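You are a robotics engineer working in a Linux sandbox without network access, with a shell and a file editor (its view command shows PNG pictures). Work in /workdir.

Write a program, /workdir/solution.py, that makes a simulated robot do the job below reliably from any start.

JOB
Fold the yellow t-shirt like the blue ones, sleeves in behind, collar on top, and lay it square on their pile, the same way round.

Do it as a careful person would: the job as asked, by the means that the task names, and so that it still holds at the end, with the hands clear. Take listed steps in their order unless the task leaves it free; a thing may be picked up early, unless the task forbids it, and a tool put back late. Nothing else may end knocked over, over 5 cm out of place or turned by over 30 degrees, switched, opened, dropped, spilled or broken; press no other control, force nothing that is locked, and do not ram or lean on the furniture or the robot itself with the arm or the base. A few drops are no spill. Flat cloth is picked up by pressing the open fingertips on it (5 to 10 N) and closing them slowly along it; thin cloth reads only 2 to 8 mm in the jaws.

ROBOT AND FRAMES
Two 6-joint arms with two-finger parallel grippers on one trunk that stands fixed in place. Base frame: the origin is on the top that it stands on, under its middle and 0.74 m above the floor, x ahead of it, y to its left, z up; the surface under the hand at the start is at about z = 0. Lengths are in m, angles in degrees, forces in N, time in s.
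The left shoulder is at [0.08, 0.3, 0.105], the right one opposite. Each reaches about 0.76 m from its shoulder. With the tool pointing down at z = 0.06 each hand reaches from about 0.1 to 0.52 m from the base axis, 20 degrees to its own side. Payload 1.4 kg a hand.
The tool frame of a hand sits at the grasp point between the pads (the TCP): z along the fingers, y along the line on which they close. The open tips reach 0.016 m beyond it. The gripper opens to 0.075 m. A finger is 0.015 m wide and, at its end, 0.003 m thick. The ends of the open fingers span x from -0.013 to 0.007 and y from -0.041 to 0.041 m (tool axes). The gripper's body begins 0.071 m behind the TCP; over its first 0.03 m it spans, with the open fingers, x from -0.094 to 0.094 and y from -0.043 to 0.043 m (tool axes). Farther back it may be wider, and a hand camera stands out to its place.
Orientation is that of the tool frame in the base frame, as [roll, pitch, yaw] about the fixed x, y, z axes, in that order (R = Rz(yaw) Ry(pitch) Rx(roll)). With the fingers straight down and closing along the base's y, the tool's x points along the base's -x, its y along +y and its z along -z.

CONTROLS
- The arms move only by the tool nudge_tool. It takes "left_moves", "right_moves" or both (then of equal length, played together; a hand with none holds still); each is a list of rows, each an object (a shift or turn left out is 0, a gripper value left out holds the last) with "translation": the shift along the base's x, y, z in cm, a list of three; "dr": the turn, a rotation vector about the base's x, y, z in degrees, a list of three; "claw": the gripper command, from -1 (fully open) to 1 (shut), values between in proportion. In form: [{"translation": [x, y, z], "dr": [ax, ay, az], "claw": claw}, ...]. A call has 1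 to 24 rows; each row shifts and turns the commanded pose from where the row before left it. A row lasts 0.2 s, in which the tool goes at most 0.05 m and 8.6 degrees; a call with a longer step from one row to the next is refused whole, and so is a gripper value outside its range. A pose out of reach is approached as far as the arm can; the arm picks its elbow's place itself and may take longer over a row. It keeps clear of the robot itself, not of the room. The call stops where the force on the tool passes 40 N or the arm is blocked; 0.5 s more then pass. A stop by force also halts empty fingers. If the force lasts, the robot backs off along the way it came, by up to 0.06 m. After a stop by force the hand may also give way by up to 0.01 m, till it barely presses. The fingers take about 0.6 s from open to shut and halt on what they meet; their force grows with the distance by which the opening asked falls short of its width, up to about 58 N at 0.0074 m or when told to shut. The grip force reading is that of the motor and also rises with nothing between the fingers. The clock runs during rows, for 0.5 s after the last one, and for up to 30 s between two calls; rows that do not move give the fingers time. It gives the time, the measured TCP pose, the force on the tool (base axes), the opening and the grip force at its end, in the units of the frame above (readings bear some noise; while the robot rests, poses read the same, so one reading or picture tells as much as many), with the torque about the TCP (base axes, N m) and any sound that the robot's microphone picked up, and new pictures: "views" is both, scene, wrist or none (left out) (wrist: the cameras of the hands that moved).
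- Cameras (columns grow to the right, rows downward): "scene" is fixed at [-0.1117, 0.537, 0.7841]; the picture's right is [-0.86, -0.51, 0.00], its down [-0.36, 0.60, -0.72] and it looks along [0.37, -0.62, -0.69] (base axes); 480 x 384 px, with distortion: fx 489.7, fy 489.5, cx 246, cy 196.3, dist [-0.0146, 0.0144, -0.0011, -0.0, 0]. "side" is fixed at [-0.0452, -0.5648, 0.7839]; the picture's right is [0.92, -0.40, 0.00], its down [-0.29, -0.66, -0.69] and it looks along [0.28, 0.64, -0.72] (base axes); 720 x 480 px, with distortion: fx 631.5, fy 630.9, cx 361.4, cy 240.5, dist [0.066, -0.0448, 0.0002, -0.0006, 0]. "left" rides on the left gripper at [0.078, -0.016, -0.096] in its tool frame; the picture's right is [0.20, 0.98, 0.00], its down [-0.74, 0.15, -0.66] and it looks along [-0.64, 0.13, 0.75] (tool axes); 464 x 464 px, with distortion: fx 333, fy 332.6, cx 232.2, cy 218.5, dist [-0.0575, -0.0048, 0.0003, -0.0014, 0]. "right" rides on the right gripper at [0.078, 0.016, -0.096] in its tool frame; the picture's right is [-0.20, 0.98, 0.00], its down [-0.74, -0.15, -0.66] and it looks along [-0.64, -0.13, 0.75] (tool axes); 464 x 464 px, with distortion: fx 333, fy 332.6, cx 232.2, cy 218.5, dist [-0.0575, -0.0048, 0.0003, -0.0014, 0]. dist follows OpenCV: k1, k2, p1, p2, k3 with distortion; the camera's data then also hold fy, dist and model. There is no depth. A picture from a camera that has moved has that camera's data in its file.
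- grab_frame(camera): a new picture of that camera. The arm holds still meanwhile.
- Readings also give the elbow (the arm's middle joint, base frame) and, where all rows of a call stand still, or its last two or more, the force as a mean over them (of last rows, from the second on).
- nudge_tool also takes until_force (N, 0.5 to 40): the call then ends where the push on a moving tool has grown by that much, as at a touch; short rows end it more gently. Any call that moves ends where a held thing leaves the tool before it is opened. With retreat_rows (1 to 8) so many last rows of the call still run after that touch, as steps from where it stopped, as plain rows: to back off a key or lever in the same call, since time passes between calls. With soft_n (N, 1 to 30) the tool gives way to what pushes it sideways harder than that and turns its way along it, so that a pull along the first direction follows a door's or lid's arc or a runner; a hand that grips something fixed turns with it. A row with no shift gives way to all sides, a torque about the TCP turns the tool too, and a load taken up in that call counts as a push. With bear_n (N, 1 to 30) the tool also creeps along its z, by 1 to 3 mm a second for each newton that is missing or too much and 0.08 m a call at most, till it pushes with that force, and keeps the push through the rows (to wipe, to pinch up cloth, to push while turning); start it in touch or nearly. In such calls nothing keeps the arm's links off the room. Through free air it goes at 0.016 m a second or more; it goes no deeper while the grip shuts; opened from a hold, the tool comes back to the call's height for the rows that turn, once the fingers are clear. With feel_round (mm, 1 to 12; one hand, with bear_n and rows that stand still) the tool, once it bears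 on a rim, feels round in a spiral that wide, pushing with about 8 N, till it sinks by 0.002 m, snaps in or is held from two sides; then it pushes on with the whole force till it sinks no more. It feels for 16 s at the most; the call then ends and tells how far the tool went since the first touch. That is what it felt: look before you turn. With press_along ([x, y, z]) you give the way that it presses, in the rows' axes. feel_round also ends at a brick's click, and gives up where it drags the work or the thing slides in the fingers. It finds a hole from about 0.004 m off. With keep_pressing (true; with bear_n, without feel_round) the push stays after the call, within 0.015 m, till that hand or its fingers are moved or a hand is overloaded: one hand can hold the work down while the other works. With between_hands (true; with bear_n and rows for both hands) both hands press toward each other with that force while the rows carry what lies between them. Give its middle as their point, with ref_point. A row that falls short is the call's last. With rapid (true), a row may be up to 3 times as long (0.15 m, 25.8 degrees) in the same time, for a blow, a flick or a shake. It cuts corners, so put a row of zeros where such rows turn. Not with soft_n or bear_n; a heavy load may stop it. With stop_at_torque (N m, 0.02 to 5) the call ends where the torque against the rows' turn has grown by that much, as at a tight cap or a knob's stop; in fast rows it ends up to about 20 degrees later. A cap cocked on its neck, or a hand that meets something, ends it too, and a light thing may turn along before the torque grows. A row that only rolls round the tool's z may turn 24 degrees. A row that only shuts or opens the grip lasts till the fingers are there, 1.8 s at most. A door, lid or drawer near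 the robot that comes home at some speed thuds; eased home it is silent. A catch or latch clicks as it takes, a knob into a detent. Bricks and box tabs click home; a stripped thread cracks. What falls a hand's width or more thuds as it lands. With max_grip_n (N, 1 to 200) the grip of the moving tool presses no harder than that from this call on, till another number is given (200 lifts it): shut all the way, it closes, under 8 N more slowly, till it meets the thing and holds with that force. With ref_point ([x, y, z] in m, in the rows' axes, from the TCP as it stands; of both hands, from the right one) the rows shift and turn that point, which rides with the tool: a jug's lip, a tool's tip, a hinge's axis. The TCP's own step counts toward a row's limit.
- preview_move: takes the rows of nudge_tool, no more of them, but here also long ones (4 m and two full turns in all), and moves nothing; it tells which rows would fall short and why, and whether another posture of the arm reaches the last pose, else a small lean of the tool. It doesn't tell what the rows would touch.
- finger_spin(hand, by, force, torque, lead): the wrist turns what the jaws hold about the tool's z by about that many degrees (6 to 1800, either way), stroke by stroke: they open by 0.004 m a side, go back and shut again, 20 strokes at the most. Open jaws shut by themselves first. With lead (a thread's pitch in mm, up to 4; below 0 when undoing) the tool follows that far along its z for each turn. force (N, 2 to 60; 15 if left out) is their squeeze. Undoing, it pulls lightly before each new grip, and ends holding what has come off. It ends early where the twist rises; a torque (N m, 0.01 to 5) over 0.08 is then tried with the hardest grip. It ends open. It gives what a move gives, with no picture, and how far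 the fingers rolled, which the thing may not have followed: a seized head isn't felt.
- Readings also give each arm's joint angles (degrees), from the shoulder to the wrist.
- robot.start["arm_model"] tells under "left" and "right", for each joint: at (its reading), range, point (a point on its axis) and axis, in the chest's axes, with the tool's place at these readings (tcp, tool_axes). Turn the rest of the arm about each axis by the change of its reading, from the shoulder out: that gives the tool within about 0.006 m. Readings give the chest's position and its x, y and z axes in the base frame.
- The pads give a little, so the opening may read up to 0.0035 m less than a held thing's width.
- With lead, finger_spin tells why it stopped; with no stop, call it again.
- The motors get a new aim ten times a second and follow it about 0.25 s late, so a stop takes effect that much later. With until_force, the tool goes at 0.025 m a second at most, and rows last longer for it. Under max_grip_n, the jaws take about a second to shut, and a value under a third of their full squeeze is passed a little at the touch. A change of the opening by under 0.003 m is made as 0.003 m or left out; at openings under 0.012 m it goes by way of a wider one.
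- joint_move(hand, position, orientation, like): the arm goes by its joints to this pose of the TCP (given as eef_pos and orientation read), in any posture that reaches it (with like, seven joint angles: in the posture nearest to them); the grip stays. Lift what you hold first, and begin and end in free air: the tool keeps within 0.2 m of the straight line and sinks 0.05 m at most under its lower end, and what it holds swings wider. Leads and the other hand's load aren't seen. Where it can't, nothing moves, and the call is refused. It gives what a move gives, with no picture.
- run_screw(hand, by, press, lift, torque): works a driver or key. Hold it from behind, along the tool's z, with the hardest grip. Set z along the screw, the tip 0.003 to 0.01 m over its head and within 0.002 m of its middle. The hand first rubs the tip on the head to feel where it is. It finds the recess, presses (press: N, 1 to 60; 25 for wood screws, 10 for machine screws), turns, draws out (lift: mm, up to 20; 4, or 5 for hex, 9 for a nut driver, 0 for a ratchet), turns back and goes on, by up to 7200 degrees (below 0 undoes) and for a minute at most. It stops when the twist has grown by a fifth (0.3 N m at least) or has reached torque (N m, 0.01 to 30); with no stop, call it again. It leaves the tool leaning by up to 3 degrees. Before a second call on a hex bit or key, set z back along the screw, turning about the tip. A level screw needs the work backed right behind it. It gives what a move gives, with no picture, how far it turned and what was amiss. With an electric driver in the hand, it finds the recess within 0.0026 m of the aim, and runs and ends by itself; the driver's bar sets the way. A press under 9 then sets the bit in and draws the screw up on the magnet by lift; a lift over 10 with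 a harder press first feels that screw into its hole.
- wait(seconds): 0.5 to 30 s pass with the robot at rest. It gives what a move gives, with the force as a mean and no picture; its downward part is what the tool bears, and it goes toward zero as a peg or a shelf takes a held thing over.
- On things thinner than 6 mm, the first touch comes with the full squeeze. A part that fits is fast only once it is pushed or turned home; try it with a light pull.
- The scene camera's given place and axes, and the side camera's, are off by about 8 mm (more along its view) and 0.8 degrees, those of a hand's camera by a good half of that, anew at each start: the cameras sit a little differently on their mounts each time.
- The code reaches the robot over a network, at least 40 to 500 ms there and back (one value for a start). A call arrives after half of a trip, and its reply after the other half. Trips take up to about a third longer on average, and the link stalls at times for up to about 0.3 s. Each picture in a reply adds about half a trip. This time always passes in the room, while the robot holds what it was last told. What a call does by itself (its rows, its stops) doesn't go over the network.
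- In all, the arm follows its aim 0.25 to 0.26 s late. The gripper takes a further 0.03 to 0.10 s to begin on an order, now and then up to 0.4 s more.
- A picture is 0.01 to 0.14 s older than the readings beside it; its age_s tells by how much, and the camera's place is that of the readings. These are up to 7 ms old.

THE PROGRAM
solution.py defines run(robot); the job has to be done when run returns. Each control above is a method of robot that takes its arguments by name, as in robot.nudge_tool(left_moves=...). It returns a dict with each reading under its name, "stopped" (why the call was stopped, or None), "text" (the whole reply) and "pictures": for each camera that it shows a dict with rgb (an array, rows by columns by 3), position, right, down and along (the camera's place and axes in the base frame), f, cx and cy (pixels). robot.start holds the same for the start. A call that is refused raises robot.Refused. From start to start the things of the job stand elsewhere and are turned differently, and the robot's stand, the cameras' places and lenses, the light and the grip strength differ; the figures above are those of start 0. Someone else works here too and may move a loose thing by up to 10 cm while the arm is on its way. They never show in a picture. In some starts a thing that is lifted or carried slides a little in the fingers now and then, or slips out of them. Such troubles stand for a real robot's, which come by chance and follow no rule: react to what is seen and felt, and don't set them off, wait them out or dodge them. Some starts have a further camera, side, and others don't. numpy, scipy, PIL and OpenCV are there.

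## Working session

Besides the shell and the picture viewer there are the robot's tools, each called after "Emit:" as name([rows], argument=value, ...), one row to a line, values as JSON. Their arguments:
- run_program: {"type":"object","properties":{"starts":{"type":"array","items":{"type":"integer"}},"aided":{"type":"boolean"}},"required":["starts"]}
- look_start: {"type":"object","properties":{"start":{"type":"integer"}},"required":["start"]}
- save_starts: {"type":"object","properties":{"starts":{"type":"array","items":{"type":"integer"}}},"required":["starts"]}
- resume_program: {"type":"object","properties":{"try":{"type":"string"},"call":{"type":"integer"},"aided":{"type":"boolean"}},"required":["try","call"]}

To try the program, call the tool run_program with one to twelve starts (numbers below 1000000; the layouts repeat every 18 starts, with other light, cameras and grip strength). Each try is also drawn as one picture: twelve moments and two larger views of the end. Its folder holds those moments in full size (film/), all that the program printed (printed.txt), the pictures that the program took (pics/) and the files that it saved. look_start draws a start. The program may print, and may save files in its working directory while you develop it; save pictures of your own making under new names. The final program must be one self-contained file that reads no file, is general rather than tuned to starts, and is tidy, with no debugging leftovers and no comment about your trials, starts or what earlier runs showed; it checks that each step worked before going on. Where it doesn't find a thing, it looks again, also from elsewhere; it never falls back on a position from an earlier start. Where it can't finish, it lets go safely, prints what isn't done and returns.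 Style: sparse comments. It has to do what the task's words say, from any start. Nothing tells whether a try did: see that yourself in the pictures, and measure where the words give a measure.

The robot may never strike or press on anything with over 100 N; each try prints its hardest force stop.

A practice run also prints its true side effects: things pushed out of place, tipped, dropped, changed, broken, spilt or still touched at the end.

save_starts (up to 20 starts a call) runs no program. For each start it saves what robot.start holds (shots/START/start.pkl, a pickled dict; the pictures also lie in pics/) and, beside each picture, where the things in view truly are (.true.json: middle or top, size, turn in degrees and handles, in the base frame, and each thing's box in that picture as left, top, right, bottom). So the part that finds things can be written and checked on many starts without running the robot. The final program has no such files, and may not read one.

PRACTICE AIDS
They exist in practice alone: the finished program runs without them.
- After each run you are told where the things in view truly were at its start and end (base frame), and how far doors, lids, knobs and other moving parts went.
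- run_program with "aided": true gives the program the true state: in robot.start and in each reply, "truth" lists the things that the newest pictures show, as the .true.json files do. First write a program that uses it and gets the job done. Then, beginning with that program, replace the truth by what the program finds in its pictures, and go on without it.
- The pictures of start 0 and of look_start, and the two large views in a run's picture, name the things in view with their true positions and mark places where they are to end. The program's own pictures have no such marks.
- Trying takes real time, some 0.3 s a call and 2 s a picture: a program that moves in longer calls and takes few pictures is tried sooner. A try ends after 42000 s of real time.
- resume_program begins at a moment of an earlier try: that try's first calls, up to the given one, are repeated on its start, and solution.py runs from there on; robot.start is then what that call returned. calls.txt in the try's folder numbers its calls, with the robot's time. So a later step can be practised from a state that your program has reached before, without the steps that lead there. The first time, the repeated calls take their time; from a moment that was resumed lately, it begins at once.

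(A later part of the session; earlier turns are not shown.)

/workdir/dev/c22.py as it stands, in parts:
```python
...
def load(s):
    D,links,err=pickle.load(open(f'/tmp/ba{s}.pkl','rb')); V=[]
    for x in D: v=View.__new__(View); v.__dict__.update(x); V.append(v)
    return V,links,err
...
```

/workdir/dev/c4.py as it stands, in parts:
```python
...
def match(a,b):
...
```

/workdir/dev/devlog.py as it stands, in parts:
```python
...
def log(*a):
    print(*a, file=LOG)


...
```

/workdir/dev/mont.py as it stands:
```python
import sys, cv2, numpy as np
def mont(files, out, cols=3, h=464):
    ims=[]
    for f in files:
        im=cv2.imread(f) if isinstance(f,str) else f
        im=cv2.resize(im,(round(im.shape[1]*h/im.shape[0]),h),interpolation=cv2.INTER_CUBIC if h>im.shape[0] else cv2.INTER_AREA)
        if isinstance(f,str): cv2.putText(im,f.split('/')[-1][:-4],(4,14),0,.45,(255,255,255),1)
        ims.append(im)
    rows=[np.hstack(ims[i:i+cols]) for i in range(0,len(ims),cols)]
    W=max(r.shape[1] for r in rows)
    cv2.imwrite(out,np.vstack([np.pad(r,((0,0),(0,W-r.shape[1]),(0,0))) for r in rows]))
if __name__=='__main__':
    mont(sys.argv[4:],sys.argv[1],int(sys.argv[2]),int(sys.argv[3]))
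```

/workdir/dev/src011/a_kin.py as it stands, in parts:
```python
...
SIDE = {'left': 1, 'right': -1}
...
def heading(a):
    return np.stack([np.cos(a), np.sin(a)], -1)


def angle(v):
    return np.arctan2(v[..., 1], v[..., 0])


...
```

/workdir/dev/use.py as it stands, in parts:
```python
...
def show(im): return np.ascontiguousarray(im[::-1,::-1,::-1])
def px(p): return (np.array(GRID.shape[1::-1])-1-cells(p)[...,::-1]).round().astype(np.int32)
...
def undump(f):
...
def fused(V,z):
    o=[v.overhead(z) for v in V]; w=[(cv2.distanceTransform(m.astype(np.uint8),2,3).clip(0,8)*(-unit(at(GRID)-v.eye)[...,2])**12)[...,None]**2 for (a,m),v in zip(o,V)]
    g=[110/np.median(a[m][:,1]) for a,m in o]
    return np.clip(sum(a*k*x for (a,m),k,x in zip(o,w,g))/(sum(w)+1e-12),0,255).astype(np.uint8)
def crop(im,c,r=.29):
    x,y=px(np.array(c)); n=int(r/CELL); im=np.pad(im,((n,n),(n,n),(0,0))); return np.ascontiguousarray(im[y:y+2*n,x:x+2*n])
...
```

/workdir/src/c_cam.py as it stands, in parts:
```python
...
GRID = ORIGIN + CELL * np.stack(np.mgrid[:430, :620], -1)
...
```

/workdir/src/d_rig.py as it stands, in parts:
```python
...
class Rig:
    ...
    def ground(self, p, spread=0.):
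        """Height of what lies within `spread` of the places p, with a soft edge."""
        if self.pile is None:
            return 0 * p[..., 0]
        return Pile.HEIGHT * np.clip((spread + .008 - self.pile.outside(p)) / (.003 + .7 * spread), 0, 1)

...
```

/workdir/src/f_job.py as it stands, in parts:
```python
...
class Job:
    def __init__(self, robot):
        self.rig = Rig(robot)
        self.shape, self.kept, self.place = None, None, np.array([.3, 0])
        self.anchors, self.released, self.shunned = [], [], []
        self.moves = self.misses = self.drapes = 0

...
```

View /workdir/v/a.png

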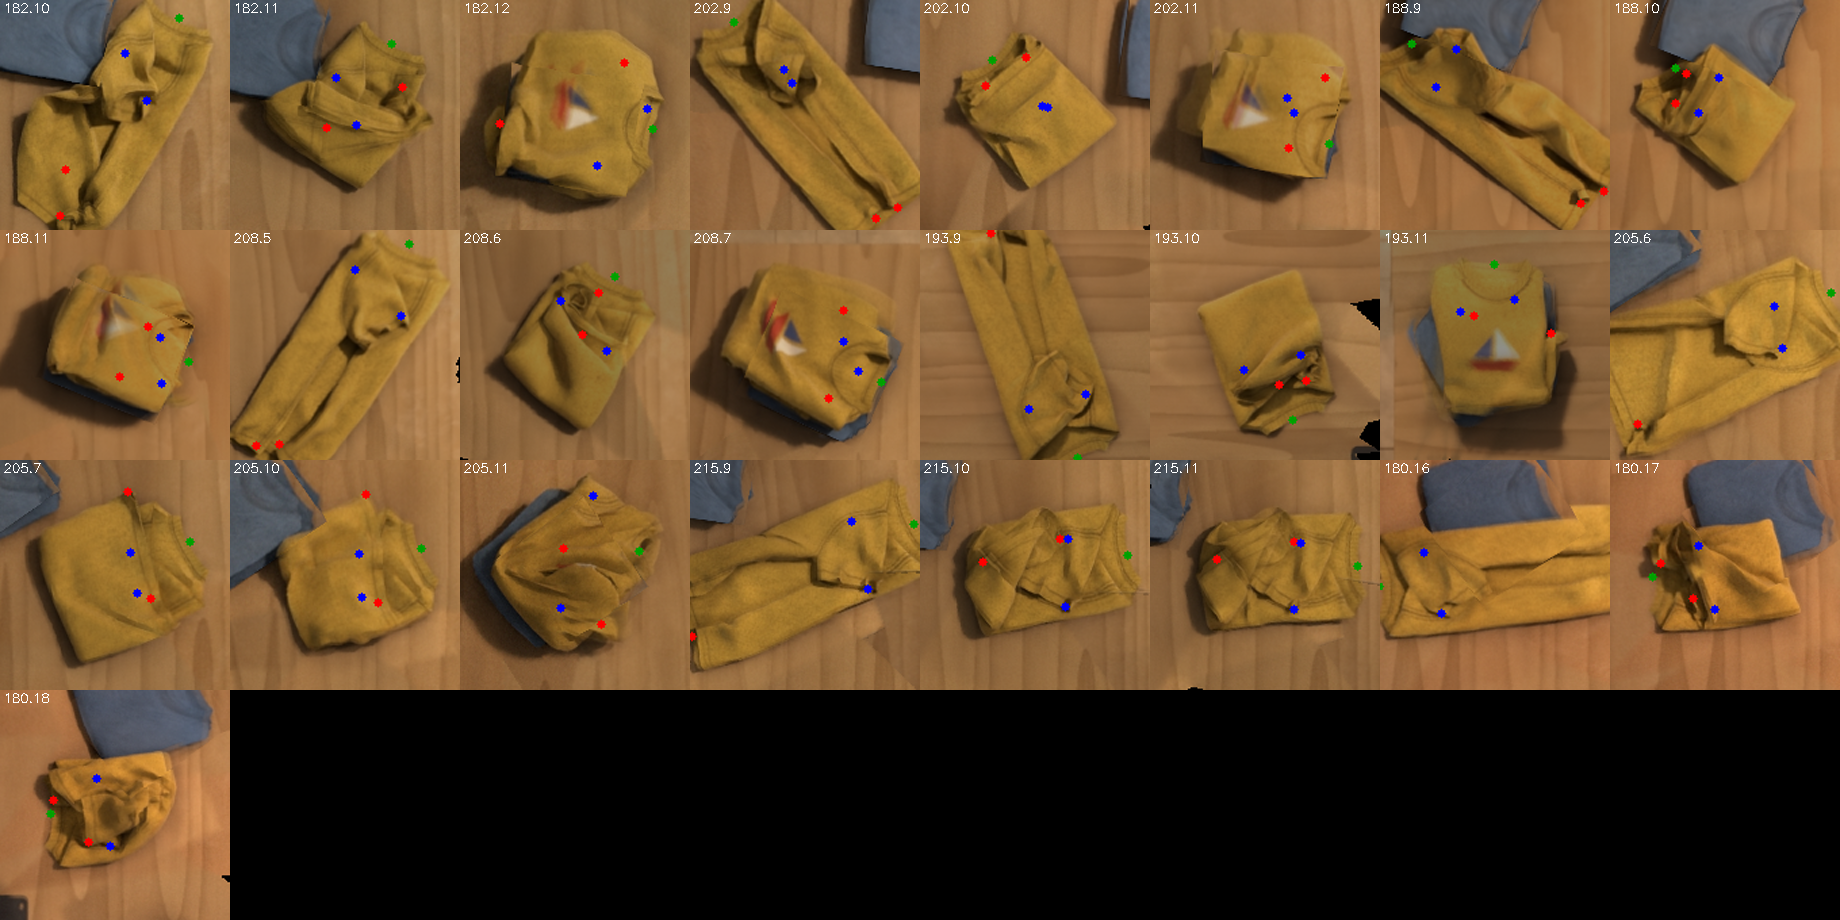

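```bash
cd /workdir; cat > dev/c35.py <<'E'
exec(open('/workdir/dev/use.py').read())
run=sys.argv[1]
for a in sys.argv[2:]:
    s,ns=a.split(':')
    for n in ns.split(','):
        d=pickle.load(open(f'/workdir/runs/{run}_start{s}/step{n}.pkl','rb')); t=d['truth']
        B=sorted([x for x in d['all'] or [] if 'blue' in x['name']],key=lambda x:-x['centre'][2])
        print(s,n,t and {k:t[k] for k in ('centre','size','top_z','lies_open') if k in t},[(b['centre'],b['yaw']) for b in B],'est',d['pile'][0],round(np.degrees(angle(d['pile'][1]))-90))
E
python3 - <<'E'
import pickle
d=pickle.load(open('/workdir/runs/016_start202/step11.pkl','rb')); print(d['all'])
E
python3 dev/c35.py 016 182:11,12,13 202:10,11,12,14 188:10,11,12 208:6,7,8 193:9,10,11,12 205:7,11 180:17,18; ls runs/016_start202 runs/016_start202/pics | tr '\n' ' ' | cut -c1-1500
```

```text
[{'name': 'yellow t-shirt', 'centre': [0.457, -0.067, 0.056], 'corners': [[0.411, 0.043, 0.059], [0.343, -0.127, 0.051], [0.496, -0.182, 0.053], [0.546, -0.007, 0.053]], 'top_z': 0.082, 'own_corners': [[0.513, -0.156, 0.049], [0.409, -0.103, 0.056], [0.461, -0.109, 0.069], [0.484, -0.1, 0.05]], 'lies_open': 0.29, 'neck': [0.416, -0.163, 0.042]}]
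182 11 {'centre': [0.34, -0.119, 0.018], 'top_z': 0.065, 'lies_open': 0.29} [([0.46, 0.009, 0.03], 172.0), ([0.458, 0.003, 0.01], 171.0)] est [0.451 0.016] -189
182 12 {'centre': [0.472, 0.006, 0.049], 'top_z': 0.082, 'lies_open': 0.39} [([0.466, 0.009, 0.03], 174.0)] est [0.451 0.016] -189
182 13 {'centre': [0.463, -0.008, 0.044], 'top_z': 0.07, 'lies_open': 0.39} [] est [0.451 0.016] -189
202 10 {'centre': [0.36, 0.148, 0.015], 'top_z': 0.046, 'lies_open': 0.27} [([0.456, -0.081, 0.03], 174.0), ([0.461, -0.086, 0.01], 172.0)] est [ 0.46  -0.077] -188
202 11 {'centre': [0.457, -0.067, 0.056], 'top_z': 0.082, 'lies_open': 0.29} [] est [ 0.46  -0.077] -188
202 12 {'centre': [0.445, -0.075, 0.055], 'top_z': 0.083, 'lies_open': 0.28} [] est [ 0.46  -0.077] -188
202 14 {'centre': [0.447, -0.079, 0.056], 'top_z': 0.086, 'lies_open': 0.27} [] est [ 0.46  -0.077] -188
188 10 {'centre': [0.348, 0.032, 0.025], 'top_z': 0.065, 'lies_open': 0.23} [([0.494, 0.022, 0.03], 161.0), ([0.497, 0.019, 0.01], 159.0)] est [0.49  0.028] -202
188 11 {'centre': [0.499, 0.028, 0.057], 'top_z': 0.081, 'lies_open': 0.27} [([0.494, 0.022, 0.03], 161.0), ([0.497, 0.019, 0.01], 159.0)] est [0.49  0.028] -202
188 12 {'centre': [0.493, 0.011, 0.056], 'top_z': 0.084, 'lies_open': 0.28} [([0.49, -0.005, 0.03], 173.0), ([0.495, -0.007, 0.01], 170.0)] est [0.49  0.028] -202
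208 6 {'centre': [0.352, -0.14, 0.014], 'top_z': 0.051, 'lies_open': 0.28} [([0.451, 0.195, 0.03], 157.0), ([0.453, 0.193, 0.01], 154.0)] est [0.441 0.199] -205
208 7 {'centre': [0.476, 0.221, 0.05], 'top_z': 0.077, 'lies_open': 0.31} [([0.451, 0.195, 0.03], 157.0), ([0.453, 0.193, 0.01], 154.0)] est [0.442 0.2  ] -204
208 8 {'centre': [0.434, 0.208, 0.033], 'top_z': 0.079, 'lies_open': 0.3} [([0.536, 0.149, 0.03], -177.0), ([0.498, 0.156, 0.01], 169.0)] est [0.53  0.152] -176
193 9 {'centre': [0.288, -0.056, 0.009], 'top_z': 0.036, 'lies_open': 0.48} [([0.304, 0.249, 0.03], -66.0), ([0.332, 0.232, 0.01], -88.0)] est [0.315 0.221] -92
193 10 {'centre': [0.244, -0.069, 0.014], 'top_z': 0.048, 'lies_open': 0.28} [] est [0.315 0.221] -92
193 11 {'centre': [0.31, 0.235, 0.054], 'top_z': 0.079, 'lies_open': 0.3} [([0.304, 0.249, 0.03], -66.0), ([0.332, 0.232, 0.01], -88.0)] est [0.315 0.229] -89
193 12 {'centre': [0.318, 0.234, 0.054], 'top_z': 0.08, 'lies_open': 0.3} [([0.304, 0.249, 0.03], -66.0), ([0.332, 0.232, 0.01], -88.0)] est [0.315 0.229] -89
205 7 {'centre': [0.348, -0.073, 0.011], 'top_z': 0.04, 'lies_open': 0.36} [([0.494, 0.141, 0.03], -145.0), ([0.491, 0.116, 0.01], -150.0)] est [0.485 0.133] -144
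205 11 {'centre': [0.49, 0.116, 0.053], 'top_z': 0.101, 'lies_open': 0.32} [([0.506, 0.157, 0.03], -140.0), ([0.502, 0.132, 0.01], -145.0)] est [0.485 0.133] -144
180 17 {'centre': [0.288, 0.078, 0.022], 'top_z': 0.073, 'lies_open': 0.27} [([0.4, 0.029, 0.01], -159.0)] est [0.368 0.016] -144
180 18 {'centre': [0.235, 0.065, 0.018], 'top_z': 0.081, 'lies_open': 0.23} [([0.4, 0.029, 0.01], -159.0)] est [0.368 0.016] -144
runs/016_start202: calls.txt film film.png log.txt pics printed.txt solution.py step0.pkl step1.pkl step10.pkl step11.pkl step12.pkl step13.pkl step14.pkl step15.pkl step16.pkl step17.pkl step2.pkl step3.pkl step4.pkl step5.pkl step6.pkl step7.pkl step8.pkl step9.pkl  runs/016_start202/pics: 000_left.json 000_left.png 000_right.json 000_right.png 000_scene.json 000_scene.png 000_side.json 000_side.png 001_left.json 001_left.png 001_right.json 001_right.png 003_left.json 003_left.png 003_right.json 003_right.png 006_left.json 006_left.png 006_right.json 006_right.png 007_left.json 007_left.png 007_right.json 007_right.png 009_left.json 009_left.png 009_right.json 009_right.png 011_left.json 011_left.png 011_right.json 011_right.png 016_left.json 016_left.png 016_right.json 016_right.png 017_left.json 017_left.png 017_right.json 017_right.png 018_scene.json 018_scene.png 019_scene.json 019_scene.png 023_left.json 023_left.png 023_right.json 023_right.png 024_left.json 024_left.png 024_right.json 024_right.png 028_left.json 028_left.png 028_right.json 028_right.png 030_left.json 030_left.png 030_right.json 030_right.png 031_scene.json 031_scene.png 032_scene.json 032_scene.png 033_left.json 033_left.png 033_right.json 033_right.png 034_left.json 034_left.png 034_right.json 034_right.png 039_left.json 039_left.png 039_right.json 039_right.png 041_left.json 041_left.png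 041_right.json 041_right.png 042_scene.json 042_scene.png 043_scene.json 043_scene.png 044_scene.json 044_scene.
```

```bash
cd /workdir; cat runs/016_start*/log.txt | grep PREVIEW | sed -E 's/[0-9]+(\.[0-9]+)?/N/g' | cut -c1-200 | sort | uniq -c | sort -rn | head -12; grep -B1 PREVIEW runs/016_start205/log.txt | sed 's/array//g' | cut -c1-260 | head -14; for s in 205 196 215 202 180; do echo == $s; grep -B2 -E "^(MISSED|LOST)" runs/016_start$s/log.txt | grep -v "^--" | cut -c1-260 | grep -v "op 0.04.*op 0.04" | head -12; done
```

```text
     15   PREVIEW left hand would fall short: row N (row N: the arm would meet the robot's body; short by N m and N degrees; another posture of the arm reaches the last pose)
     13   PREVIEW right hand would fall short: row N (row N: the arm would meet the robot's body; short by N m and N degrees; another posture of the arm reaches the last pose)
     12   PREVIEW left hand would fall short: row N (row N: joint N at its end (N is at the shoulder); short by N m and N degrees; another posture of the arm reaches the last pose)
     10   PREVIEW right hand would fall short: row N, N, N (row N: the arm would meet the robot's body; short by N m and N degrees; another posture of the arm reaches the last pose)
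      6   PREVIEW right hand would fall short: row N, N, N, N, N, N, N, N (row N: joint N at its end (N is at the shoulder); short by N m and N degrees; another posture of the arm reaches the last pose)
      5   PREVIEW left hand would fall short: row N, N, N, N, N (row N: the arm would meet the robot's body; short by N m and N degrees; another posture of the arm reaches the last pose)
      4   PREVIEW right hand would fall short: row N, N, N, N, N, N, N, N, N, N (row N: joint N at its end (N is at the shoulder); short by N m and N degrees; another posture of the arm reaches the last pose)
      4   PREVIEW right hand would fall short: row N, N, N (row N: joint N at its end (N is at the shoulder); short by N m and N degrees; another posture of the arm reaches the last pose)
      4   PREVIEW right hand would fall short: row N, N (row N: the arm would meet the robot's body; short by N m and N degrees; another posture of the arm reaches the last pose)
      3   PREVIEW right hand would fall short: row N, N, N, N, N, N, N, N, N, N (row N: the arm can't take that pose from this posture; short by N m and N degrees; another posture of the arm reaches the last 
      3   PREVIEW right hand would fall short: row N (row N: the arm would meet the robot's body; short by N m and N degrees; no clear posture reaches the last pose from here; it does with the tool turned by 
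      3   PREVIEW left hand would fall short: row N, N, N (row N: joint N at its end (N is at the shoulder); short by N m and N degrees; another posture of the arm reaches the last pose)
plan {'left': (([0.1 , 0.05]), -15.0), 'right': (([ 0.178, -0.226]), 54.0)} margin 0.012 cost 204 clear 0.010 1 tilt 0.00 jump 138 miss 0.015 at 11 strain 0.007
  PREVIEW left hand would fall short: row 9, 15, 16, 17, 18 (row 9: the arm would meet the robot's body; short by 0.012 m and 1.0 degrees; another posture of the arm reaches the last pose)
--
plan {'left': (([0.1 , 0.05]), -15.0), 'right': (([ 0.178, -0.226]), 54.0)} margin 0.018 cost 205 clear 0.016 1 tilt 0.00 jump 138 miss 0.015 at 11 strain 0.007
  PREVIEW left hand would fall short: row 9, 15, 16, 17, 18 (row 9: the arm would meet the robot's body; short by 0.005 m and 1.0 degrees; another posture of the arm reaches the last pose)
--
plan {'left': (([0.1 , 0.05]), -15.0), 'right': (([ 0.178, -0.226]), 54.0)} margin 0.026 cost 264 clear 0.020 1 tilt 0.00 jump 112 miss 0.033 at 11 strain 0.019
  PREVIEW right hand would fall short: row 14, 15, 16, 17, 18 (row 14: joint 4, 5 at its end (1 is at the shoulder); short by 0.042 m and 58.0 degrees; another posture of the arm reaches the last pose)
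--
plan {'left': (([0.1 , 0.05]), -15.0), 'right': (([ 0.178, -0.226]), 54.0)} margin 0.012 cost 234 clear 0.012 1 tilt 0.00 jump 140 miss 0.023 at 11 strain 0.006
  PREVIEW left hand would fall short: row 11, 16, 17, 18 (row 11: the arm would meet the robot's body; short by 0.014 m and 2.0 degrees; another posture of the arm reaches the last pose)
--
plan {'left': (([0.1 , 0.05]), -15.0), 'right': (([ 0.178, -0.226]), 54.0)} margin 0.018 cost 236 clear 0.017 1 tilt 0.00 jump 139 miss 0.023 at 11 strain 0.006
  PREVIEW left hand would fall short: row 11, 16, 17 (row 11: the arm would meet the robot's body; short by 0.005 m and 1.0 degrees; another posture of the arm reaches the last pose)
== 205
  5367 +184s t=308.2 n=13 l [ 0.233 -0.027  0.029] F[0 1 0] op 0.0000 40 r [0.37  0.012 0.036] F[-3 -4  0] op 0.0067 9 
MISSED
  5733 +188s t=341.1 n=13 l [ 0.258 -0.002  0.029] F[ 1  3 -2] op 0.0000 41 r [0.393 0.036 0.036] F[-3 -6 -1] op 0.0063 14 
MISSED
  6182 +188s t=374.1 n=12 l [0.282 0.029 0.025] F[ 2  2 -2] op 0.0000 12 r [0.42  0.025 0.029] F[-3 -7  1] op 0.0044 53 
MISSED
== 196
  7186 +119s t=396.4 n=15 l [ 0.468 -0.149  0.029] F[ 6 -6  1] op 0.0000 40 r [ 0.37  -0.246  0.032] F[ 4  0 -2] op 0.0036 40 
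MISSED
  7492 +136s t=423.7 n=14 l [ 0.467 -0.141  0.029] F[1 0 0] op 0.0000 8 r [ 0.367 -0.234  0.034] F[ 1 -1 -1] op 0.0044 55 
MISSED
  7802 +100s t=453.4 n=14 l [ 0.474 -0.141  0.03 ] F[ 7 -6  1] op 0.0000 45 r [ 0.372 -0.234  0.032] F[6 1 1] op 0.0048 58 
MISSED
  8060 +102s t=482.3 n=14 l [ 0.477 -0.139  0.03 ] F[ 7 -7  0] op 0.0000 8 r [ 0.376 -0.234  0.032] F[2 0 0] op 0.0061 17 
MISSED
== 215
  6065 +115s t=337.1 n=12 l [0.327 0.167 0.035] F[0 1 0] op 0.0030 50 r [0.174 0.094 0.04 ] F[0 0 0] op 0.0000 0 stopped in row 12 (right hand): the held thing left the tool; the commanded pose is now the measured one
MISSED
  6286 +106s t=361.2 n=12 l [0.323 0.171 0.033] F[-1  8 -8] op 0.0035 43 r [0.196 0.093 0.049] F[-1 -2  7] op 0.0165 50 
  6393 +153s t=366.0 n=24 l [ 0.407 -0.033  0.024] F[-1  1 -1] op 0.0155 0 r [ 0.285 -0.101  0.053] F[-3  1 -2] op 0.0185 17 stopped in row 21 (left hand): the arm was blocked (forearm on the other arm); the commanded pose is now the measured one
LOST
  6771 +130s t=398.4 n=12 l [0.405 0.061 0.021] F[ 4  5 -4] op 0.0000 38 r [ 0.28  -0.048  0.034] F[ 0 -9  2] op 0.0020 27 
MISSED
== 202
  8214 +130s t=480.9 n=13 l [0.409 0.039 0.067] F[ 0  0 -2] op 0.0000 41 r [ 0.539 -0.034  0.058] F[-2 -1 -1] op 0.0035 57 
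MISSED
  8508 +160s t=505.5 n=13 l [0.402 0.018 0.064] F[-1  0 -2] op 0.0002 0 r [ 0.531 -0.069  0.062] F[7 4 0] op 0.0000 43 
MISSED
  8853 +203s t=530.8 n=13 l [0.407 0.022 0.072] F[ 4  4 -1] op 0.0000 29 r [ 0.51  -0.087  0.065] F[8 2 3] op 0.0062 12 
MISSED
== 180
  4434 + 25s t=234.6 n=10 l [0.265 0.395 0.3  ] F[1 0 3] op 0.0750 0 r [ 0.382 -0.099  0.055] F[0 0 2] op 0.0452 0 
  4459 +145s t=238.2 n=12 l [0.265 0.395 0.299] F[ 1 -1  1] op 0.0750 0 r [ 0.374 -0.104  0.031] F[-2 -2 -2] op 0.0000 41 
MISSED
  10594 +110s t=699.3 n=12 l [0.361 0.049 0.071] F[ 0  2 -1] op 0.0130 58 r [ 0.223 -0.009  0.03 ] F[ 1 -3 -2] op 0.0022 46 
  10704 +101s t=703.8 n=24 l [0.34  0.163 0.236] F[0 0 0] op 0.0000 44 r [0.195 0.098 0.206] F[0 0 0] op 0.0022 46 stopped in row 15 (left hand): the held thing left the tool; the commanded pose is now the measured one
LOST
  11068 +100s t=746.4 n=12 l [0.31  0.022 0.072] F[ 2  0 -1] op 0.0000 40 r [0.166 0.02  0.035] F[ 1  0 -1] op 0.0036 58 
MISSED
  11311 +101s t=777.1 n=12 l [0.303 0.025 0.074] F[ 5 -4  0] op 0.0000 42 r [0.16  0.025 0.032] F[ 0 -2 -3] op 0.0042 58 
MISSED
```

```bash
cd /workdir; sed 's/array//g' runs/016_start208/log.txt | sed -n '/^NOTE 2 /,/^NOTE 8 /p' | sed -E 's/ F\[/ [/g; s/ op / /g; s/0\.([0-9])/.\1/g; s/  +/ /g' | cut -c1-200
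```

```text
NOTE 2 views 4 hidden 0 cpu 17 (.58, .034)
LIE area .067 error 8.5 flap .61 wrinkles 65 rough 8.72 size [.973 .975] print 0 face 0
SIDE LAY cost 2.8 span .278 face 0 [.12 .019] [.202 .284] then .0
plan {'left': (([ .325, -.039]), -33.0), 'right': (([ .249, -.156]), -33.0)} margin .012 cost 220 clear .011 1 tilt .00 jump 13 miss .005 at 31 strain .001
plan {'left': (([.274, .016]), -95.0), 'right': (([ .528, -.158]), -169.0)} margin .012 cost 55 clear .011 1 tilt .00 jump 18 miss .001 at 14 strain .000
 2032 + 19s t=107.8 n=17 l [ .269 -.011 .05 ] [-3 3 1] .0451 0 r [ .52 -.161 .05 ] [-6 -1 0] .0451 0 
 2051 +231s t=11.9 n=12 l [ .269 -.015 .034] [-2 1 -3] .0027 44 r [ .515 -.161 .027] [-4 -1 -2] .0024 36 
 2281 +471s t=116.4 n=24 l [.346 .105 .336] [ 0 1 -2] .0027 44 r [ .519 -.108 .324] [4 5 4] .0024 35 
 2752 +217s t=121.9 n=24 l [ .038 -.126 .046] [ 0 -5 -1] .0446 0 r [ .268 -.366 .054] [ 2 -1 -1] .0451 0 
 2969 + 7s t=122.9 n=2 l [ .035 -.121 .111] [ 0 0 -2] .0446 0 r [ .263 -.366 .115] [3 1 0] .0451 0 
 2976 + 16s t=128.6 n=24 l [.149 .114 .442] [ 1 0 -1] .0751 0 r [ .189 -.141 .403] [-1 2 -4] .0748 0 
 2993 + 9s t=131.5 n=7 l [.232 .038 .407] [-2 1 -3] .0751 0 r [ .234 -.043 .352] [ 0 -2 -2] .0748 0 
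NOTE 3 views 4 hidden 0 cpu 22 (.95, .023)
LIE area .115 error 5.1 flap .00 wrinkles 28 rough .73 size [.981 .979] print 0 face -1
FOLDING COST 19.179769157898225
plan {'left': (([ .32 , -.038]), -33.0), 'right': (([ .243, -.155]), -33.0)} margin .012 cost 220 clear .011 1 tilt .00 jump 13 miss .005 at 31 strain .001
FOLD SIDE 1 [([.134, .005]), ([.22 , .298])]
plan {'left': (([ .066, -.116]), 3.0), 'right': (([ .264, -.348]), 72.0)} margin .012 cost 18 clear .006 1 tilt .00 jump 16 miss .000 at 4 strain .000
 PREVIEW left hand would fall short: row 11, 12, 13 (row 11: the arm would meet the robot's body; short by .022 m and 8.0 degrees; no clear posture reaches the last pose from here; it does with the to
plan {'left': (([ .066, -.116]), 3.0), 'right': (([ .264, -.348]), 72.0)} margin .018 cost 24 clear .013 1 tilt .00 jump 24 miss .000 at 4 strain .000
 PREVIEW left hand would fall short: row 13 (row 13: the arm would meet the robot's body; short by .032 m and 25.0 degrees; no clear posture reaches the last pose from here; it does with the tool turn
plan {'left': (([ .066, -.116]), 3.0), 'right': (([ .264, -.348]), 72.0)} margin .026 cost 42 clear .024 1 tilt .00 jump 13 miss .000 at 5 strain .000
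 3018 + 14s t=141.5 n=24 l [ .146 -.043 .198] [-2 5 -4] .0451 0 r [ .309 -.219 .188] [-1 0 2] .0448 0 
 3032 + 12s t=145.3 n=16 l [ .065 -.126 .05 ] [-1 2 1] .0451 0 r [ .271 -.343 .05 ] [ 0 -1 3] .0448 0 
 3044 +136s t=148.8 n=14 l [ .072 -.121 .033] [ 1 1 -2] .0032 21 r [ .27 -.336 .036] [-1 -1 -1] .0027 14 
 3179 +217s t=154.3 n=24 l [ .118 -.056 .029] [-1 0 2] .0448 1 r [ .408 -.142 .032] [-6 -3 -1] .0451 0 
 3397 + 51s t=156.0 n=5 l [ .122 -.025 .114] [ 0 0 -2] .0448 0 r [ .429 -.122 .114] [4 1 0] .0451 0 
 3448 + 14s t=161.8 n=24 l [.14 .065 .296] [-1 -1 -1] .0748 0 r [ .298 -.065 .302] [3 1 2] .0751 0 
 3462 + 11s t=165.6 n=16 l [.138 .104 .425] [ 0 -2 -1] .0748 0 r [ .189 -.08 .382] [1 0 2] .0751 0 
 3474 + 9s t=168.6 n=7 l [.22 .019 .379] [-2 1 -4] .0748 0 r [ .274 -.075 .352] [-2 0 -3] .0751 0 
NOTE 4 views 4 hidden 0 cpu 28 (.73, .035)
FOLLOW [ .007 -.002] turn -.01 misfit .18
FOLD SIDE -1 [([-.14 , .011]), ([-.219, .282])]
plan {'left': (([.212, .104]), -95.0), 'right': (([.484, .026]), -135.0)} margin .012 cost 12 clear .021 1 tilt .00 jump 13 miss .000 at 17 strain .000
 3487 + 11s t=174.3 n=18 l [.208 .075 .05 ] [2 0 2] .0451 0 r [.471 .02 .046] [-6 -6 -3] .0451 0 
 3498 + 99s t=177.8 n=13 l [.204 .074 .034] [ 0 0 -1] .0030 20 r [.469 .017 .027] [-3 -2 -1] .0024 56 
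 3598 +109s t=183.3 n=24 l [ .147 -.005 .035] [-1 6 -1] .0451 0 r [ .355 -.192 .035] [0 1 1] .0451 0 
 3707 + 25s t=185.1 n=5 l [ .124 -.018 .121] [ 1 -1 -2] .0451 0 r [ .345 -.216 .123] [-3 0 -3] .0451 0 
 3732 + 14s t=19.4 n=22 l [.126 .097 .417] [-2 -2 -2] .0751 0 r [ .17 -.069 .369] [ 2 -1 -1] .0748 0 
 3747 + 8s t=193.5 n=7 l [.246 .043 .39 ] [-2 0 -2] .0751 0 r [ .25 -.053 .344] [ 0 -1 -1] .0748 0 
NOTE 5 views 4 hidden 0 cpu 31 (.49, .033)
FOLLOW [-.014 -.003] turn -.03 misfit .22
BOX [.151 .375] filled .99 jut .011 wrinkles 83
HALF
plan {'left': (([.167, .063]), -34.0), 'right': (([ .1 , -.045]), -34.0)} margin .012 cost 43 clear .011 1 tilt .00 jump 13 miss .001 at 0 strain .001
 3761 + 14s t=20.4 n=22 l [.179 .05 .057] [0 1 2] .0446 0 r [ .107 -.061 .048] [1 0 3] .0451 0 
 3776 +152s t=203.6 n=12 l [.182 .044 .041] [ 1 0 -2] .0030 43 r [ .111 -.064 .034] [-1 -1 -2] .0019 21 
 3927 +309s t=209.6 n=24 l [ .421 -.12 .052] [-7 3 -1] .0151 0 r [ .349 -.221 .039] [-3 0 -1] .0151 0 
 4236 +136s t=211.8 n=8 l [ .452 -.137 .125] [-5 2 -3] .0448 0 r [ .383 -.244 .122] [ 2 1 -1] .0451 0 
 4372 + 27s t=217.6 n=24 l [.396 .061 .372] [ 3 -1 3] .0748 0 r [ .277 -.139 .34 ] [ 1 -1 0] .0751 0 
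 4399 + 6s t=219.4 n=6 l [.367 .087 .397] [2 0 2] .0748 0 r [ .256 -.136 .378] [ 2 -2 2] .0751 0 
 4406 + 9s t=222.3 n=7 l [.251 .042 .393] [2 0 2] .0748 0 r [ .348 -.182 .344] [-2 0 -3] .0751 0 
NOTE 6 views 4 hidden 0 cpu 35 (.28, .051)
BOX [.156 .199] filled .97 jut .009 wrinkles 120
 4416 + 10s t=225.8 n=8 l [.371 .203 .366] [ 2 -2 1] .0748 0 r [ .391 -.035 .37 ] [-2 -2 -3] .0751 0 
 4427 + 9s t=228.6 n=7 l [.273 .15 .405] [1 0 3] .0748 0 r [.315 .052 .343] [-2 -2 -2] .0751 0 
PILE [.442 .2 ] [-.415 -.91 ] [.164 .183]
CARRY True
plan {'left': (([ .322, -.041]), -33.0), 'right': (([ .234, -.141]), -33.0)} margin .012 cost 247 clear .011 1 tilt .00 jump 14 miss .007 at 31 strain .001
 4443 + 16s t=235.8 n=24 l [.322 .021 .188] [-3 4 -4] .0446 0 r [ .252 -.094 .167] [2 1 2] .0446 0 
 4459 + 25s t=238.4 n=10 l [ .331 -.052 .053] [-2 2 0] .0446 0 r [ .243 -.152 .049] [-1 1 2] .0446 0 
 4484 +263s t=242.2 n=13 l [ .335 -.055 .039] [-2 2 -1] .0057 37 r [ .251 -.155 .035] [ 1 1 -1] .0051 56 
 4747 +401s t=247.8 n=24 l [ .388 -.024 .262] [ 1 -1 0] .0054 35 r [ .406 -.163 .265] [-5 -2 -6] .0049 56 
 5148 +290s t=253.3 n=24 l [.392 .239 .111] [-1 -1 0] .0051 34 r [.516 .191 .102] [-2 -5 1] .0046 56 
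 5438 +203s t=256.5 n=13 l [.427 .325 .158] [ 0 -1 -4] .0454 0 r [.558 .267 .129] [ 1 2 -2] .0454 0 
 5642 + 44s t=262.7 n=24 l [.324 .233 .386] [0 0 0] .0748 0 r [.386 .047 .32 ] [4 5 6] .0751 0 
 5685 + 5s t=264.1 n=4 l [.311 .23 .402] [0 1 1] .0748 0 r [.367 .018 .337] [1 2 3] .0751 0 
 5692 + 10s t=267.4 n=7 l [.207 .158 .439] [1 3 2] .0748 0 r [ .364 -.069 .329] [1 2 2] .0751 0 
NOTE 7 views 4 hidden 0 cpu 41 (.31, .077)
ON PILE [-.017 -.015] [.17 .201] turn 2 filled .96 jut .008 wrinkles 47 rough .51 mis 1.00 print [-.012 .033]
CARRY False
plan {'left': (([.442, .332]), -112.0), 'right': (([.56 , .266]), -112.0)} margin .012 cost 1406 clear .009 1 tilt .10 jump 64 miss .007 at 2 strain .002
plan {'left': (([.56 , .266]), -112.0), 'right': (([.442, .332]), -112.0)} margin .012 cost 1129 clear .005 1 tilt .02 jump 62 miss .007 at 24 strain .005
 5720 + 16s t=278.7 n=24 l [.53 .259 .176] [0 1 2] .0451 0 r [.448 .264 .146] [-2 -4 -1] .0454 0 
 5736 + 42s t=281.2 n=9 l [.555 .259 .093] [-7 0 -1] .0451 0 r [.438 .305 .101] [-3 -5 1] .0454 0 
 5778 +256s t=285.7 n=19 l [.552 .248 .083] [-4 0 -1] .0016 49 r [.438 .29 .059] [ 0 -1 -1] .0038 56 
 6034 +251s t=291.2 n=24 l [.444 .051 .273] [2 0 2] .0016 49 r [.34 .106 .265] [0 1 0] .0035 56 
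 6285 +209s t=296.7 n=24 l [.54 .241 .118] [-3 -1 -4] .0451 0 r [.427 .3 .106] [6 9 0] .0446 0 
 6494 + 35s t=297.7 n=2 l [.535 .241 .18 ] [-5 0 -5] .0451 0 r [.428 .298 .164] [3 5 0] .0446 0 
 6529 + 40s t=303.5 n=24 l [.328 .229 .397] [0 0 3] .0751 0 r [.376 .045 .32 ] [ 1 2 -2] .0748 0 
 6569 + 6s t=304.9 n=4 l [.311 .23 .403] [ 0 -2 0] .0751 0 r [.368 .019 .338] [0 2 2] .0748 0 
 6576 + 10s t=307.9 n=7 l [.382 .318 .366] [-1 -1 -3] .0751 0 r [ .364 -.07 .327] [0 2 2] .0748 0 
PILE MOVED [.442 .2 ] [.53 .152] [-.415 -.91 ] [ .072 -.997]
NOTE 8 views 4 hidden 0 cpu 48 (.3, .079)
```

```bash
cd /workdir; cat > dev/c36.py <<'E'
import glob,pickle,sys,numpy as np,re
run=sys.argv[1]
for d in sorted(glob.glob(f'/workdir/runs/{run}_start*')):
    s=d.split('start')[-1]; last={}; out=[]
    L=open(d+'/log.txt').read().split('NOTE ')
    for n in range(len(glob.glob(d+'/step*.pkl'))):
        A=pickle.load(open(f'{d}/step{n}.pkl','rb'))['all'] or []
        for b in A:
            if 'yellow' in b['name'] or 'yaw' not in b: continue
            k=b['name'][:11]+str(b['centre'][2]>.02); p=np.r_[b['centre'][:2],b['yaw']]
            if k in last:
                m,e=last[k]; e=p-e; e[2]=(e[2]+180)%360-180
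                if np.hypot(*e[:2])>.006 or abs(e[2])>3:
                    ops=[next((w for w in ('CARRY','HALF','FOLD SIDE','PAIR','TIPS','SIDE') if '\n'+w in L[j]),'one') for j in range(m+1,n+1)]
                    out.append('%d>%d %s %s %.0fmm %.0fdeg'%(m,n,'+'.join(ops[-3:]),'top' if 'True' in k else 'low',1000*np.hypot(*e[:2]),e[2]))
            last[k]=n,p
    print(s,' | '.join(out))
E
python3 dev/c36.py 016; cat dev/mont.py
```

```text
180 5>6 PAIR top 22mm -4deg | 5>6 PAIR low 12mm 0deg | 11>12 one top 45mm 22deg
182 2>3 SIDE top 10mm 1deg | 5>6 SIDE top 7mm -2deg | 11>12 CARRY top 6mm 2deg | 12>14 CARRY+one top 29mm 4deg | 11>15 CARRY+one+one low 26mm 4deg
185 
188 11>12 CARRY top 27mm 12deg | 11>12 CARRY low 26mm 11deg
193 2>3 SIDE top 8mm 4deg | 3>4 SIDE top 18mm 14deg | 3>4 SIDE low 8mm 3deg | 4>5 SIDE top 10mm 4deg
196 9>11 FOLD SIDE+HALF top 13mm 3deg
199 
202 10>16 CARRY+one+one top 30mm -13deg | 10>16 CARRY+one+one low 13mm -3deg
205 2>4 SIDE+SIDE top 38mm 7deg | 2>4 SIDE+SIDE low 12mm 2deg | 8>11 CARRY+CARRY+CARRY top 20mm 5deg | 8>11 CARRY+CARRY+CARRY low 19mm 5deg
208 7>8 CARRY top 97mm 26deg | 7>8 CARRY low 58mm 15deg | 8>9 CARRY top 5mm 4deg | 8>9 CARRY low 9mm 3deg | 11>15 TIPS+SIDE+SIDE low 6mm 0deg | 11>15 TIPS+SIDE+SIDE top 7mm 0deg
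212 
215 10>11 CARRY top 11mm 8deg | 10>11 CARRY low 10mm 6deg
import sys, cv2, numpy as np
def mont(files, out, cols=3, h=464):
    ims=[]
    for f in files:
        im=cv2.imread(f) if isinstance(f,str) else f
        im=cv2.resize(im,(round(im.shape[1]*h/im.shape[0]),h),interpolation=cv2.INTER_CUBIC if h>im.shape[0] else cv2.INTER_AREA)
        if isinstance(f,str): cv2.putText(im,f.split('/')[-1][:-4],(4,14),0,.45,(255,255,255),1)
        ims.append(im)
    rows=[np.hstack(ims[i:i+cols]) for i in range(0,len(ims),cols)]
    W=max(r.shape[1] for r in rows)
    cv2.imwrite(out,np.vstack([np.pad(r,((0,0),(0,W-r.shape[1]),(0,0))) for r in rows]))
if __name__=='__main__':
    mont(sys.argv[4:],sys.argv[1],int(sys.argv[2]),int(sys.argv[3]))
```

```bash
cd /workdir; cat > dev/c37.py <<'E'
exec(open('/workdir/dev/use.py').read())
import re
run=sys.argv[1]; H=int(sys.argv[2]); ims=[]
def topim(s,n):
    rig,V,d=undump(f'/workdir/runs/{run}_start{s}/step{n}.pkl'); return show(fused(V,rig.ground(GRID)+.006)),d
for a in sys.argv[3:]:
    s,ns=a.split(':'); L=open(f'/workdir/runs/{run}_start{s}/log.txt').read().split('NOTE ')
    for n in map(int,ns.split(',')):
        pl=[l for l in L[n+1].split('\n') if l.startswith('plan')][-1]; G=re.findall(r"'(\w)\w+': \(array\(\[\s*(\S+)\s*,\s*(\S+?)\s*\]\), (\S+?)\)",pl)
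        a,d0=topim(s,n); b,d=topim(s,n+1)
        for h,x,y,t in G:
            p=np.array([float(x),float(y)]); cv2.arrowedLine(a,tuple(px(p-.02*heading(np.radians(float(t)))).tolist()),tuple(px(p+.025*heading(np.radians(float(t)))).tolist()),(0,0,255) if h=='l' else (255,0,0),2)
        for p in d['released']: cv2.circle(b,tuple(px(p).tolist()),5,(255,255,255),2)
        for im,t in ((a,'%s.%d j%s'%(s,n,pl.split('jump ')[1].split()[0])),(b,'')):
            im=cv2.resize(crop(im,(.31,0),.33),(H,H),interpolation=cv2.INTER_AREA); cv2.putText(im,t,(3,14),0,.5,(255,255,255),1); ims.append(im)
mont(ims,'/workdir/v/a.png',int(os.environ.get('C',8)),H)
E
python3 dev/c37.py 016 232 182:2,3,4,5,6 193:2,3,4,6 196:3,4,5,6,7 199:2,3,4 205:2,3 208:2
```

```text
(no output)
```

View /workdir/v/a.png

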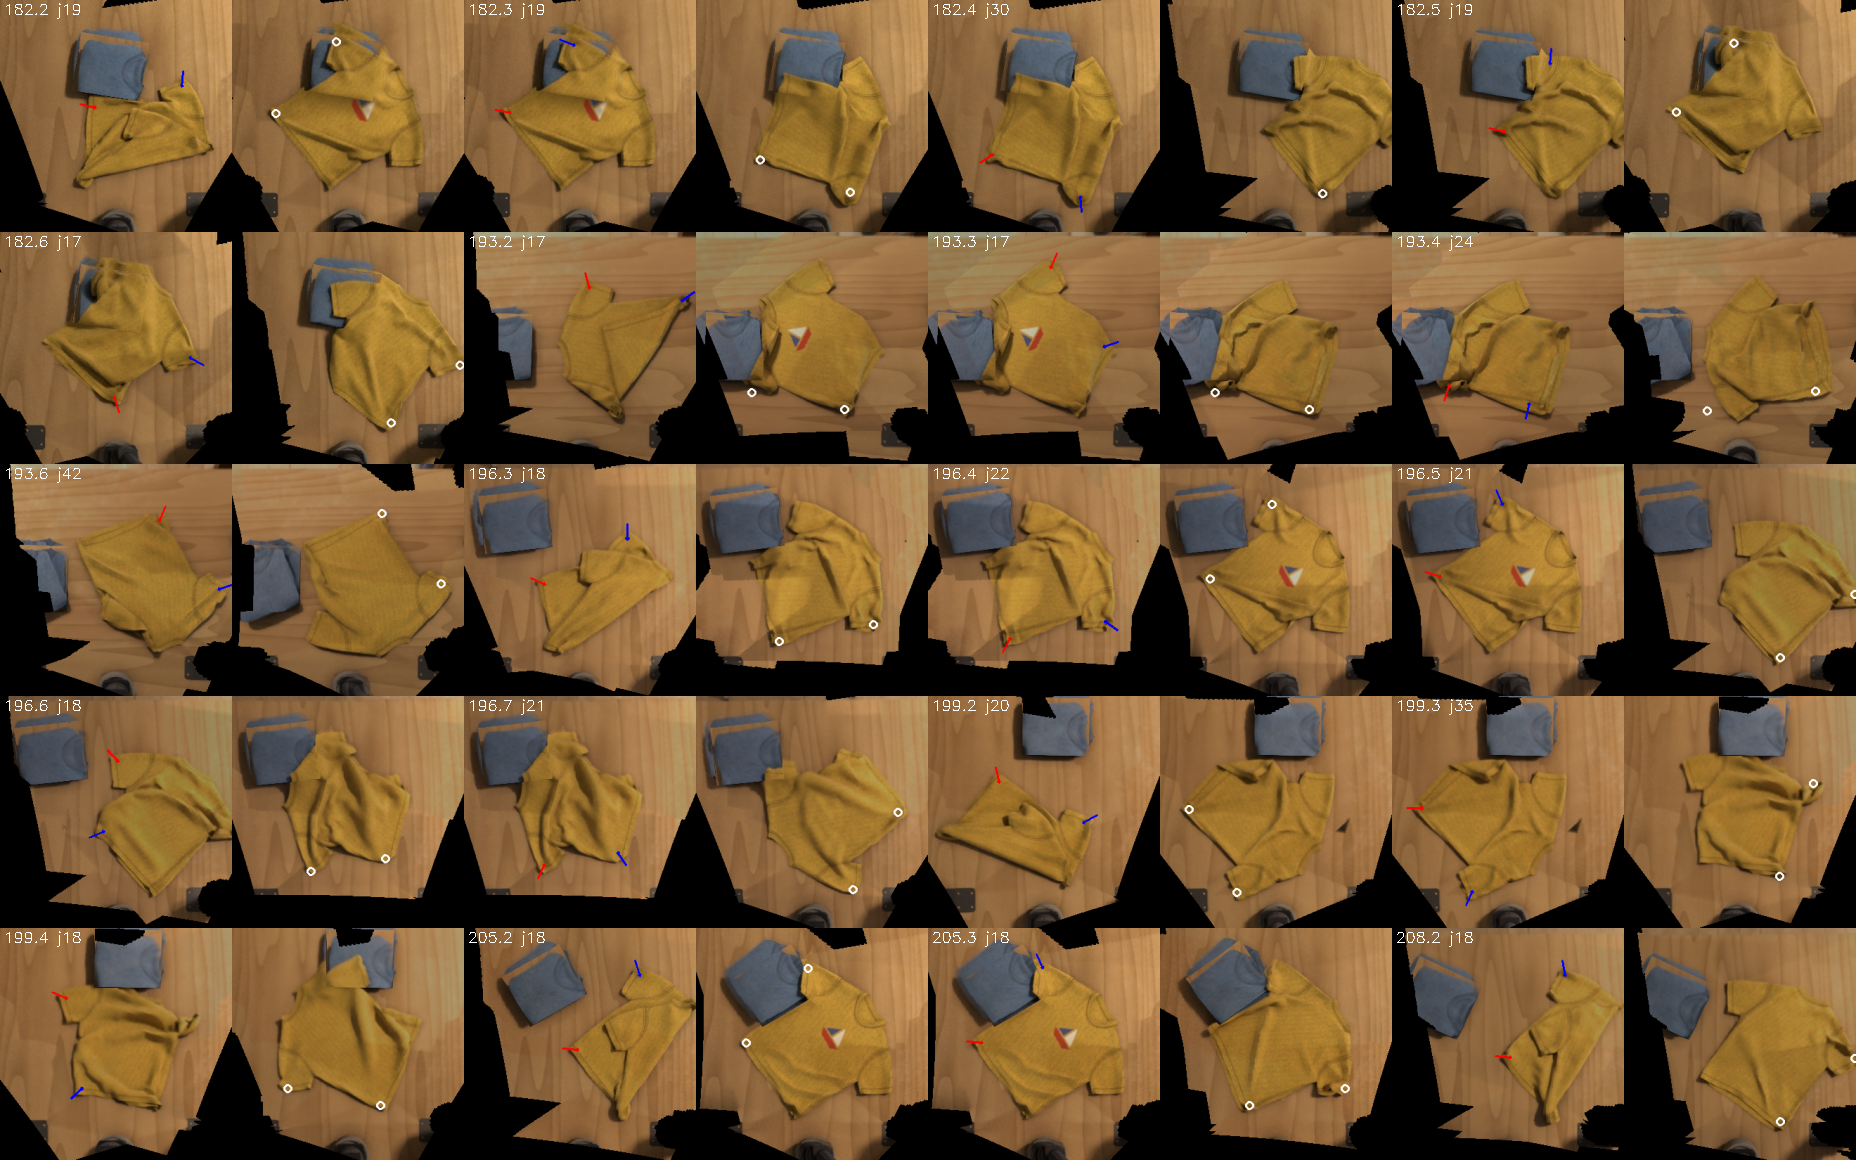

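```bash
cd /workdir; f=runs/011_start16/solution.py; grep -n "def " $f | sed -n '95,140p' | tr '\n' ' '; echo; awk '/def laying_path|def lay_path|def lay\(/,/^$/' $f | head -80; for s in 16 24 49 57 66 77 90 107 119 122 134 136; do echo -n "$s: "; grep -E "^(LIE|SIDE)" runs/011_start$s/log.txt | awk '/^LIE/{printf "a%s/e%s ",substr($3,3),$5} /^SIDE/{printf "S "}'; echo; done
```

```text
893:    def tip(self, near, out, within=.04): 897:    def grasp(self, edge, bias=0.): 900:    def bluntness(self): 907:    def __init__(self, shape, anchors=()): 928:    def unpack(self, X): 936:    def misfit(self, X, scale): 939:        def laid(p): 943:        def loss(e): 957:    def place(self, p): 961:    def exposure(self, p): 964:    def face(self): 971:    def grasp(self, name): 987:    def __init__(self, origin, u, v): 990:    def __call__(self, p): 993:    def __getitem__(self, i): 996:    def direction(self, d): 999:    def own(self, p): 1003:def upright(origin, v): 1007:def lay_frames(): 1014:def lattice(width, first, last): 1018:def mirrored(p, on, normal): 1023:    def __init__(self, robot): 1028:    def observe(self, radius=.28, height=None): 1053:    def floor(self, frame, points): 1061:    def side_fold(self, s): 1066:    def folding_cost(self, shirt): 1080:    def carrying_cost(self, h, held, v): 1086:    def laying_cost(self, frames, grasps, span, length): 1098:    def swing(grasps, u): 1102:    def assign(grasps, *later): 1108:    def act(self, grasps, path, **style): 1117:    def lay(self, grasps, span, length, frame): 1125:        def add(m, z, t): 1144:    def lay_out(self, grasps, span, length): 1155:    def plan_side_lay(self, lie, s): 1173:    def hang_by_side(self, lie): 1182:    def hang_by_pair(self, lie): 1201:    def hang_by_tips(self, shape): 1216:    def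 spread(self, shape): 1233:    def fold_over(self, grasps, on, normal, height): 1247:    def fold_side(self, shape, shirt, s): 1255:    def strip(self, shape, shirt): 1268:    def fold(self, shape, shirt): 1290:    def stack(self, shape, shirt): 1313:    def work(self): 1326:def log(*a): 
    def lay(self, grasps, span, length, frame):
        """Lifts the cloth till it hangs free, then draws it down onto the table."""
        two = len(grasps) == 2
        middle = np.mean([g.held for g in grasps.values()], 0)
        half = (grasps['left'].held - grasps['right'].held) / 2 if two else 0 * frame.u
        swing = self.swing(grasps, frame.u) if two else 0
        start, top, path = frame((0, length + .05)), length + .03, []

16: a026/e23.1 a048/e13.8 a066/e8.0 S a096/e10.1 
24: a023/e24.1 a044/e14.4 a050/e15.6 a080/e8.8 S a088/e12.6 a041/e17.1 a078/e6.9 S a107/e5.0 S a106/e6.5 S a106/e6.1 S a105/e6.8 S a104/e6.8 S a099/e8.6 S 
49: a027/e23.6 a041/e17.1 a055/e15.6 a069/e9.7 S a114/e5.5 
57: a024/e24.1 a044/e17.2 a037/e19.6 a038/e18.4 a053/e12.4 a027/e20.8 a034/e19.5 a067/e7.1 S a107/e6.8 S a094/e10.3 S a107/e8.0 
66: a027/e23.4 a027/e23.7 a048/e14.1 a052/e14.2 a051/e11.7 a041/e17.5 a040/e17.1 a080/e10.5 S a105/e6.6 
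77: a024/e24.4 a045/e15.5 a051/e12.2 a062/e9.8 S a098/e10.7 
90: a027/e23.6 a025/e24.2 a039/e17.9 a046/e15.8 a047/e15.7 a032/e20.5 a045/e16.0 a062/e7.5 a081/e11.2 S a070/e12.9 a042/e14.9 a051/e13.6 a072/e8.0 S 
107: a024/e24.2 a054/e11.0 a046/e17.1 a045/e17.2 a047/e13.6 a034/e19.2 a044/e15.6 a037/e18.3 a040/e18.6 a037/e18.5 a051/e13.6 a050/e14.8 a035/e18.9 
119: a027/e22.9 a044/e15.2 a065/e10.4 S a104/e8.8 
122: a024/e23.8 a046/e16.5 a051/e15.8 a073/e10.5 S a112/e6.4 S a078/e14.4 a045/e16.3 a083/e4.4 S a104/e7.2 
134: a025/e23.8 a059/e11.6 a044/e15.2 a072/e6.9 S a072/e7.4 S a071/e7.7 S a108/e7.6 S a108/e7.7 S a104/e8.5 S a103/e8.7 S a103/e8.7 S a103/e8.6 S a103/e8.7 S 
136: a026/e22.8 a046/e14.0 a053/e12.2 a053/e12.3 a083/e6.6 S a100/e8.1 S a100/e7.7 S a098/e10.0 S a096/e12.1 a053/e15.4 a089/e7.3 S a109/e6.5 
```

```bash
cd /workdir; cat > dev/c38.py <<'E'
"""wrist pictures before and after the pinch of op n"""
exec(open('/workdir/dev/use.py').read())
import re
def calls(run,s):
    """per op: list of (call number, clock, log line)"""
    C=[l for l in open(f'/workdir/runs/{run}_start{s}/calls.txt')]
    return C
def op_calls(run,s):
    T={}
    for l in open(f'/workdir/runs/{run}_start{s}/calls.txt'):
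        m=re.match(r'\s*(\d+)\D+?(\d+\.?\d*) s\W+(\w+)',l)
        if m: T[int(m[1])]=(float(m[2]),m[3])
    return T
E
head -12 runs/016_start205/calls.txt | cut -c1-220; cat runs/016_start205/pics/016_left.json | head -c 900
```

```text
1 5.6 s nudge_tool
2 8.6 s nudge_tool
3 14.6 s nudge_tool
4 16.6 s nudge_tool
5 22.5 s nudge_tool
6 33.9 s nudge_tool
7 37.2 s nudge_tool
8 39.8 s preview_move
9 45.4 s nudge_tool
10 47.8 s nudge_tool
11 51.2 s nudge_tool
12 57.1 s nudge_tool
{"position": [0.1801, 0.322, 0.3024], "right": [-0.5193, 0.8127, -0.2643], "down": [-0.2296, 0.1653, 0.9592], "along": [0.8231, 0.5588, 0.1008], "f": 333.0, "cx": 232.2, "cy": 218.5, "fy": 332.6, "dist": [-0.0575, -0.0048, 0.0003, -0.0014, 0], "model": "radial", "age_s": 0.044}
```

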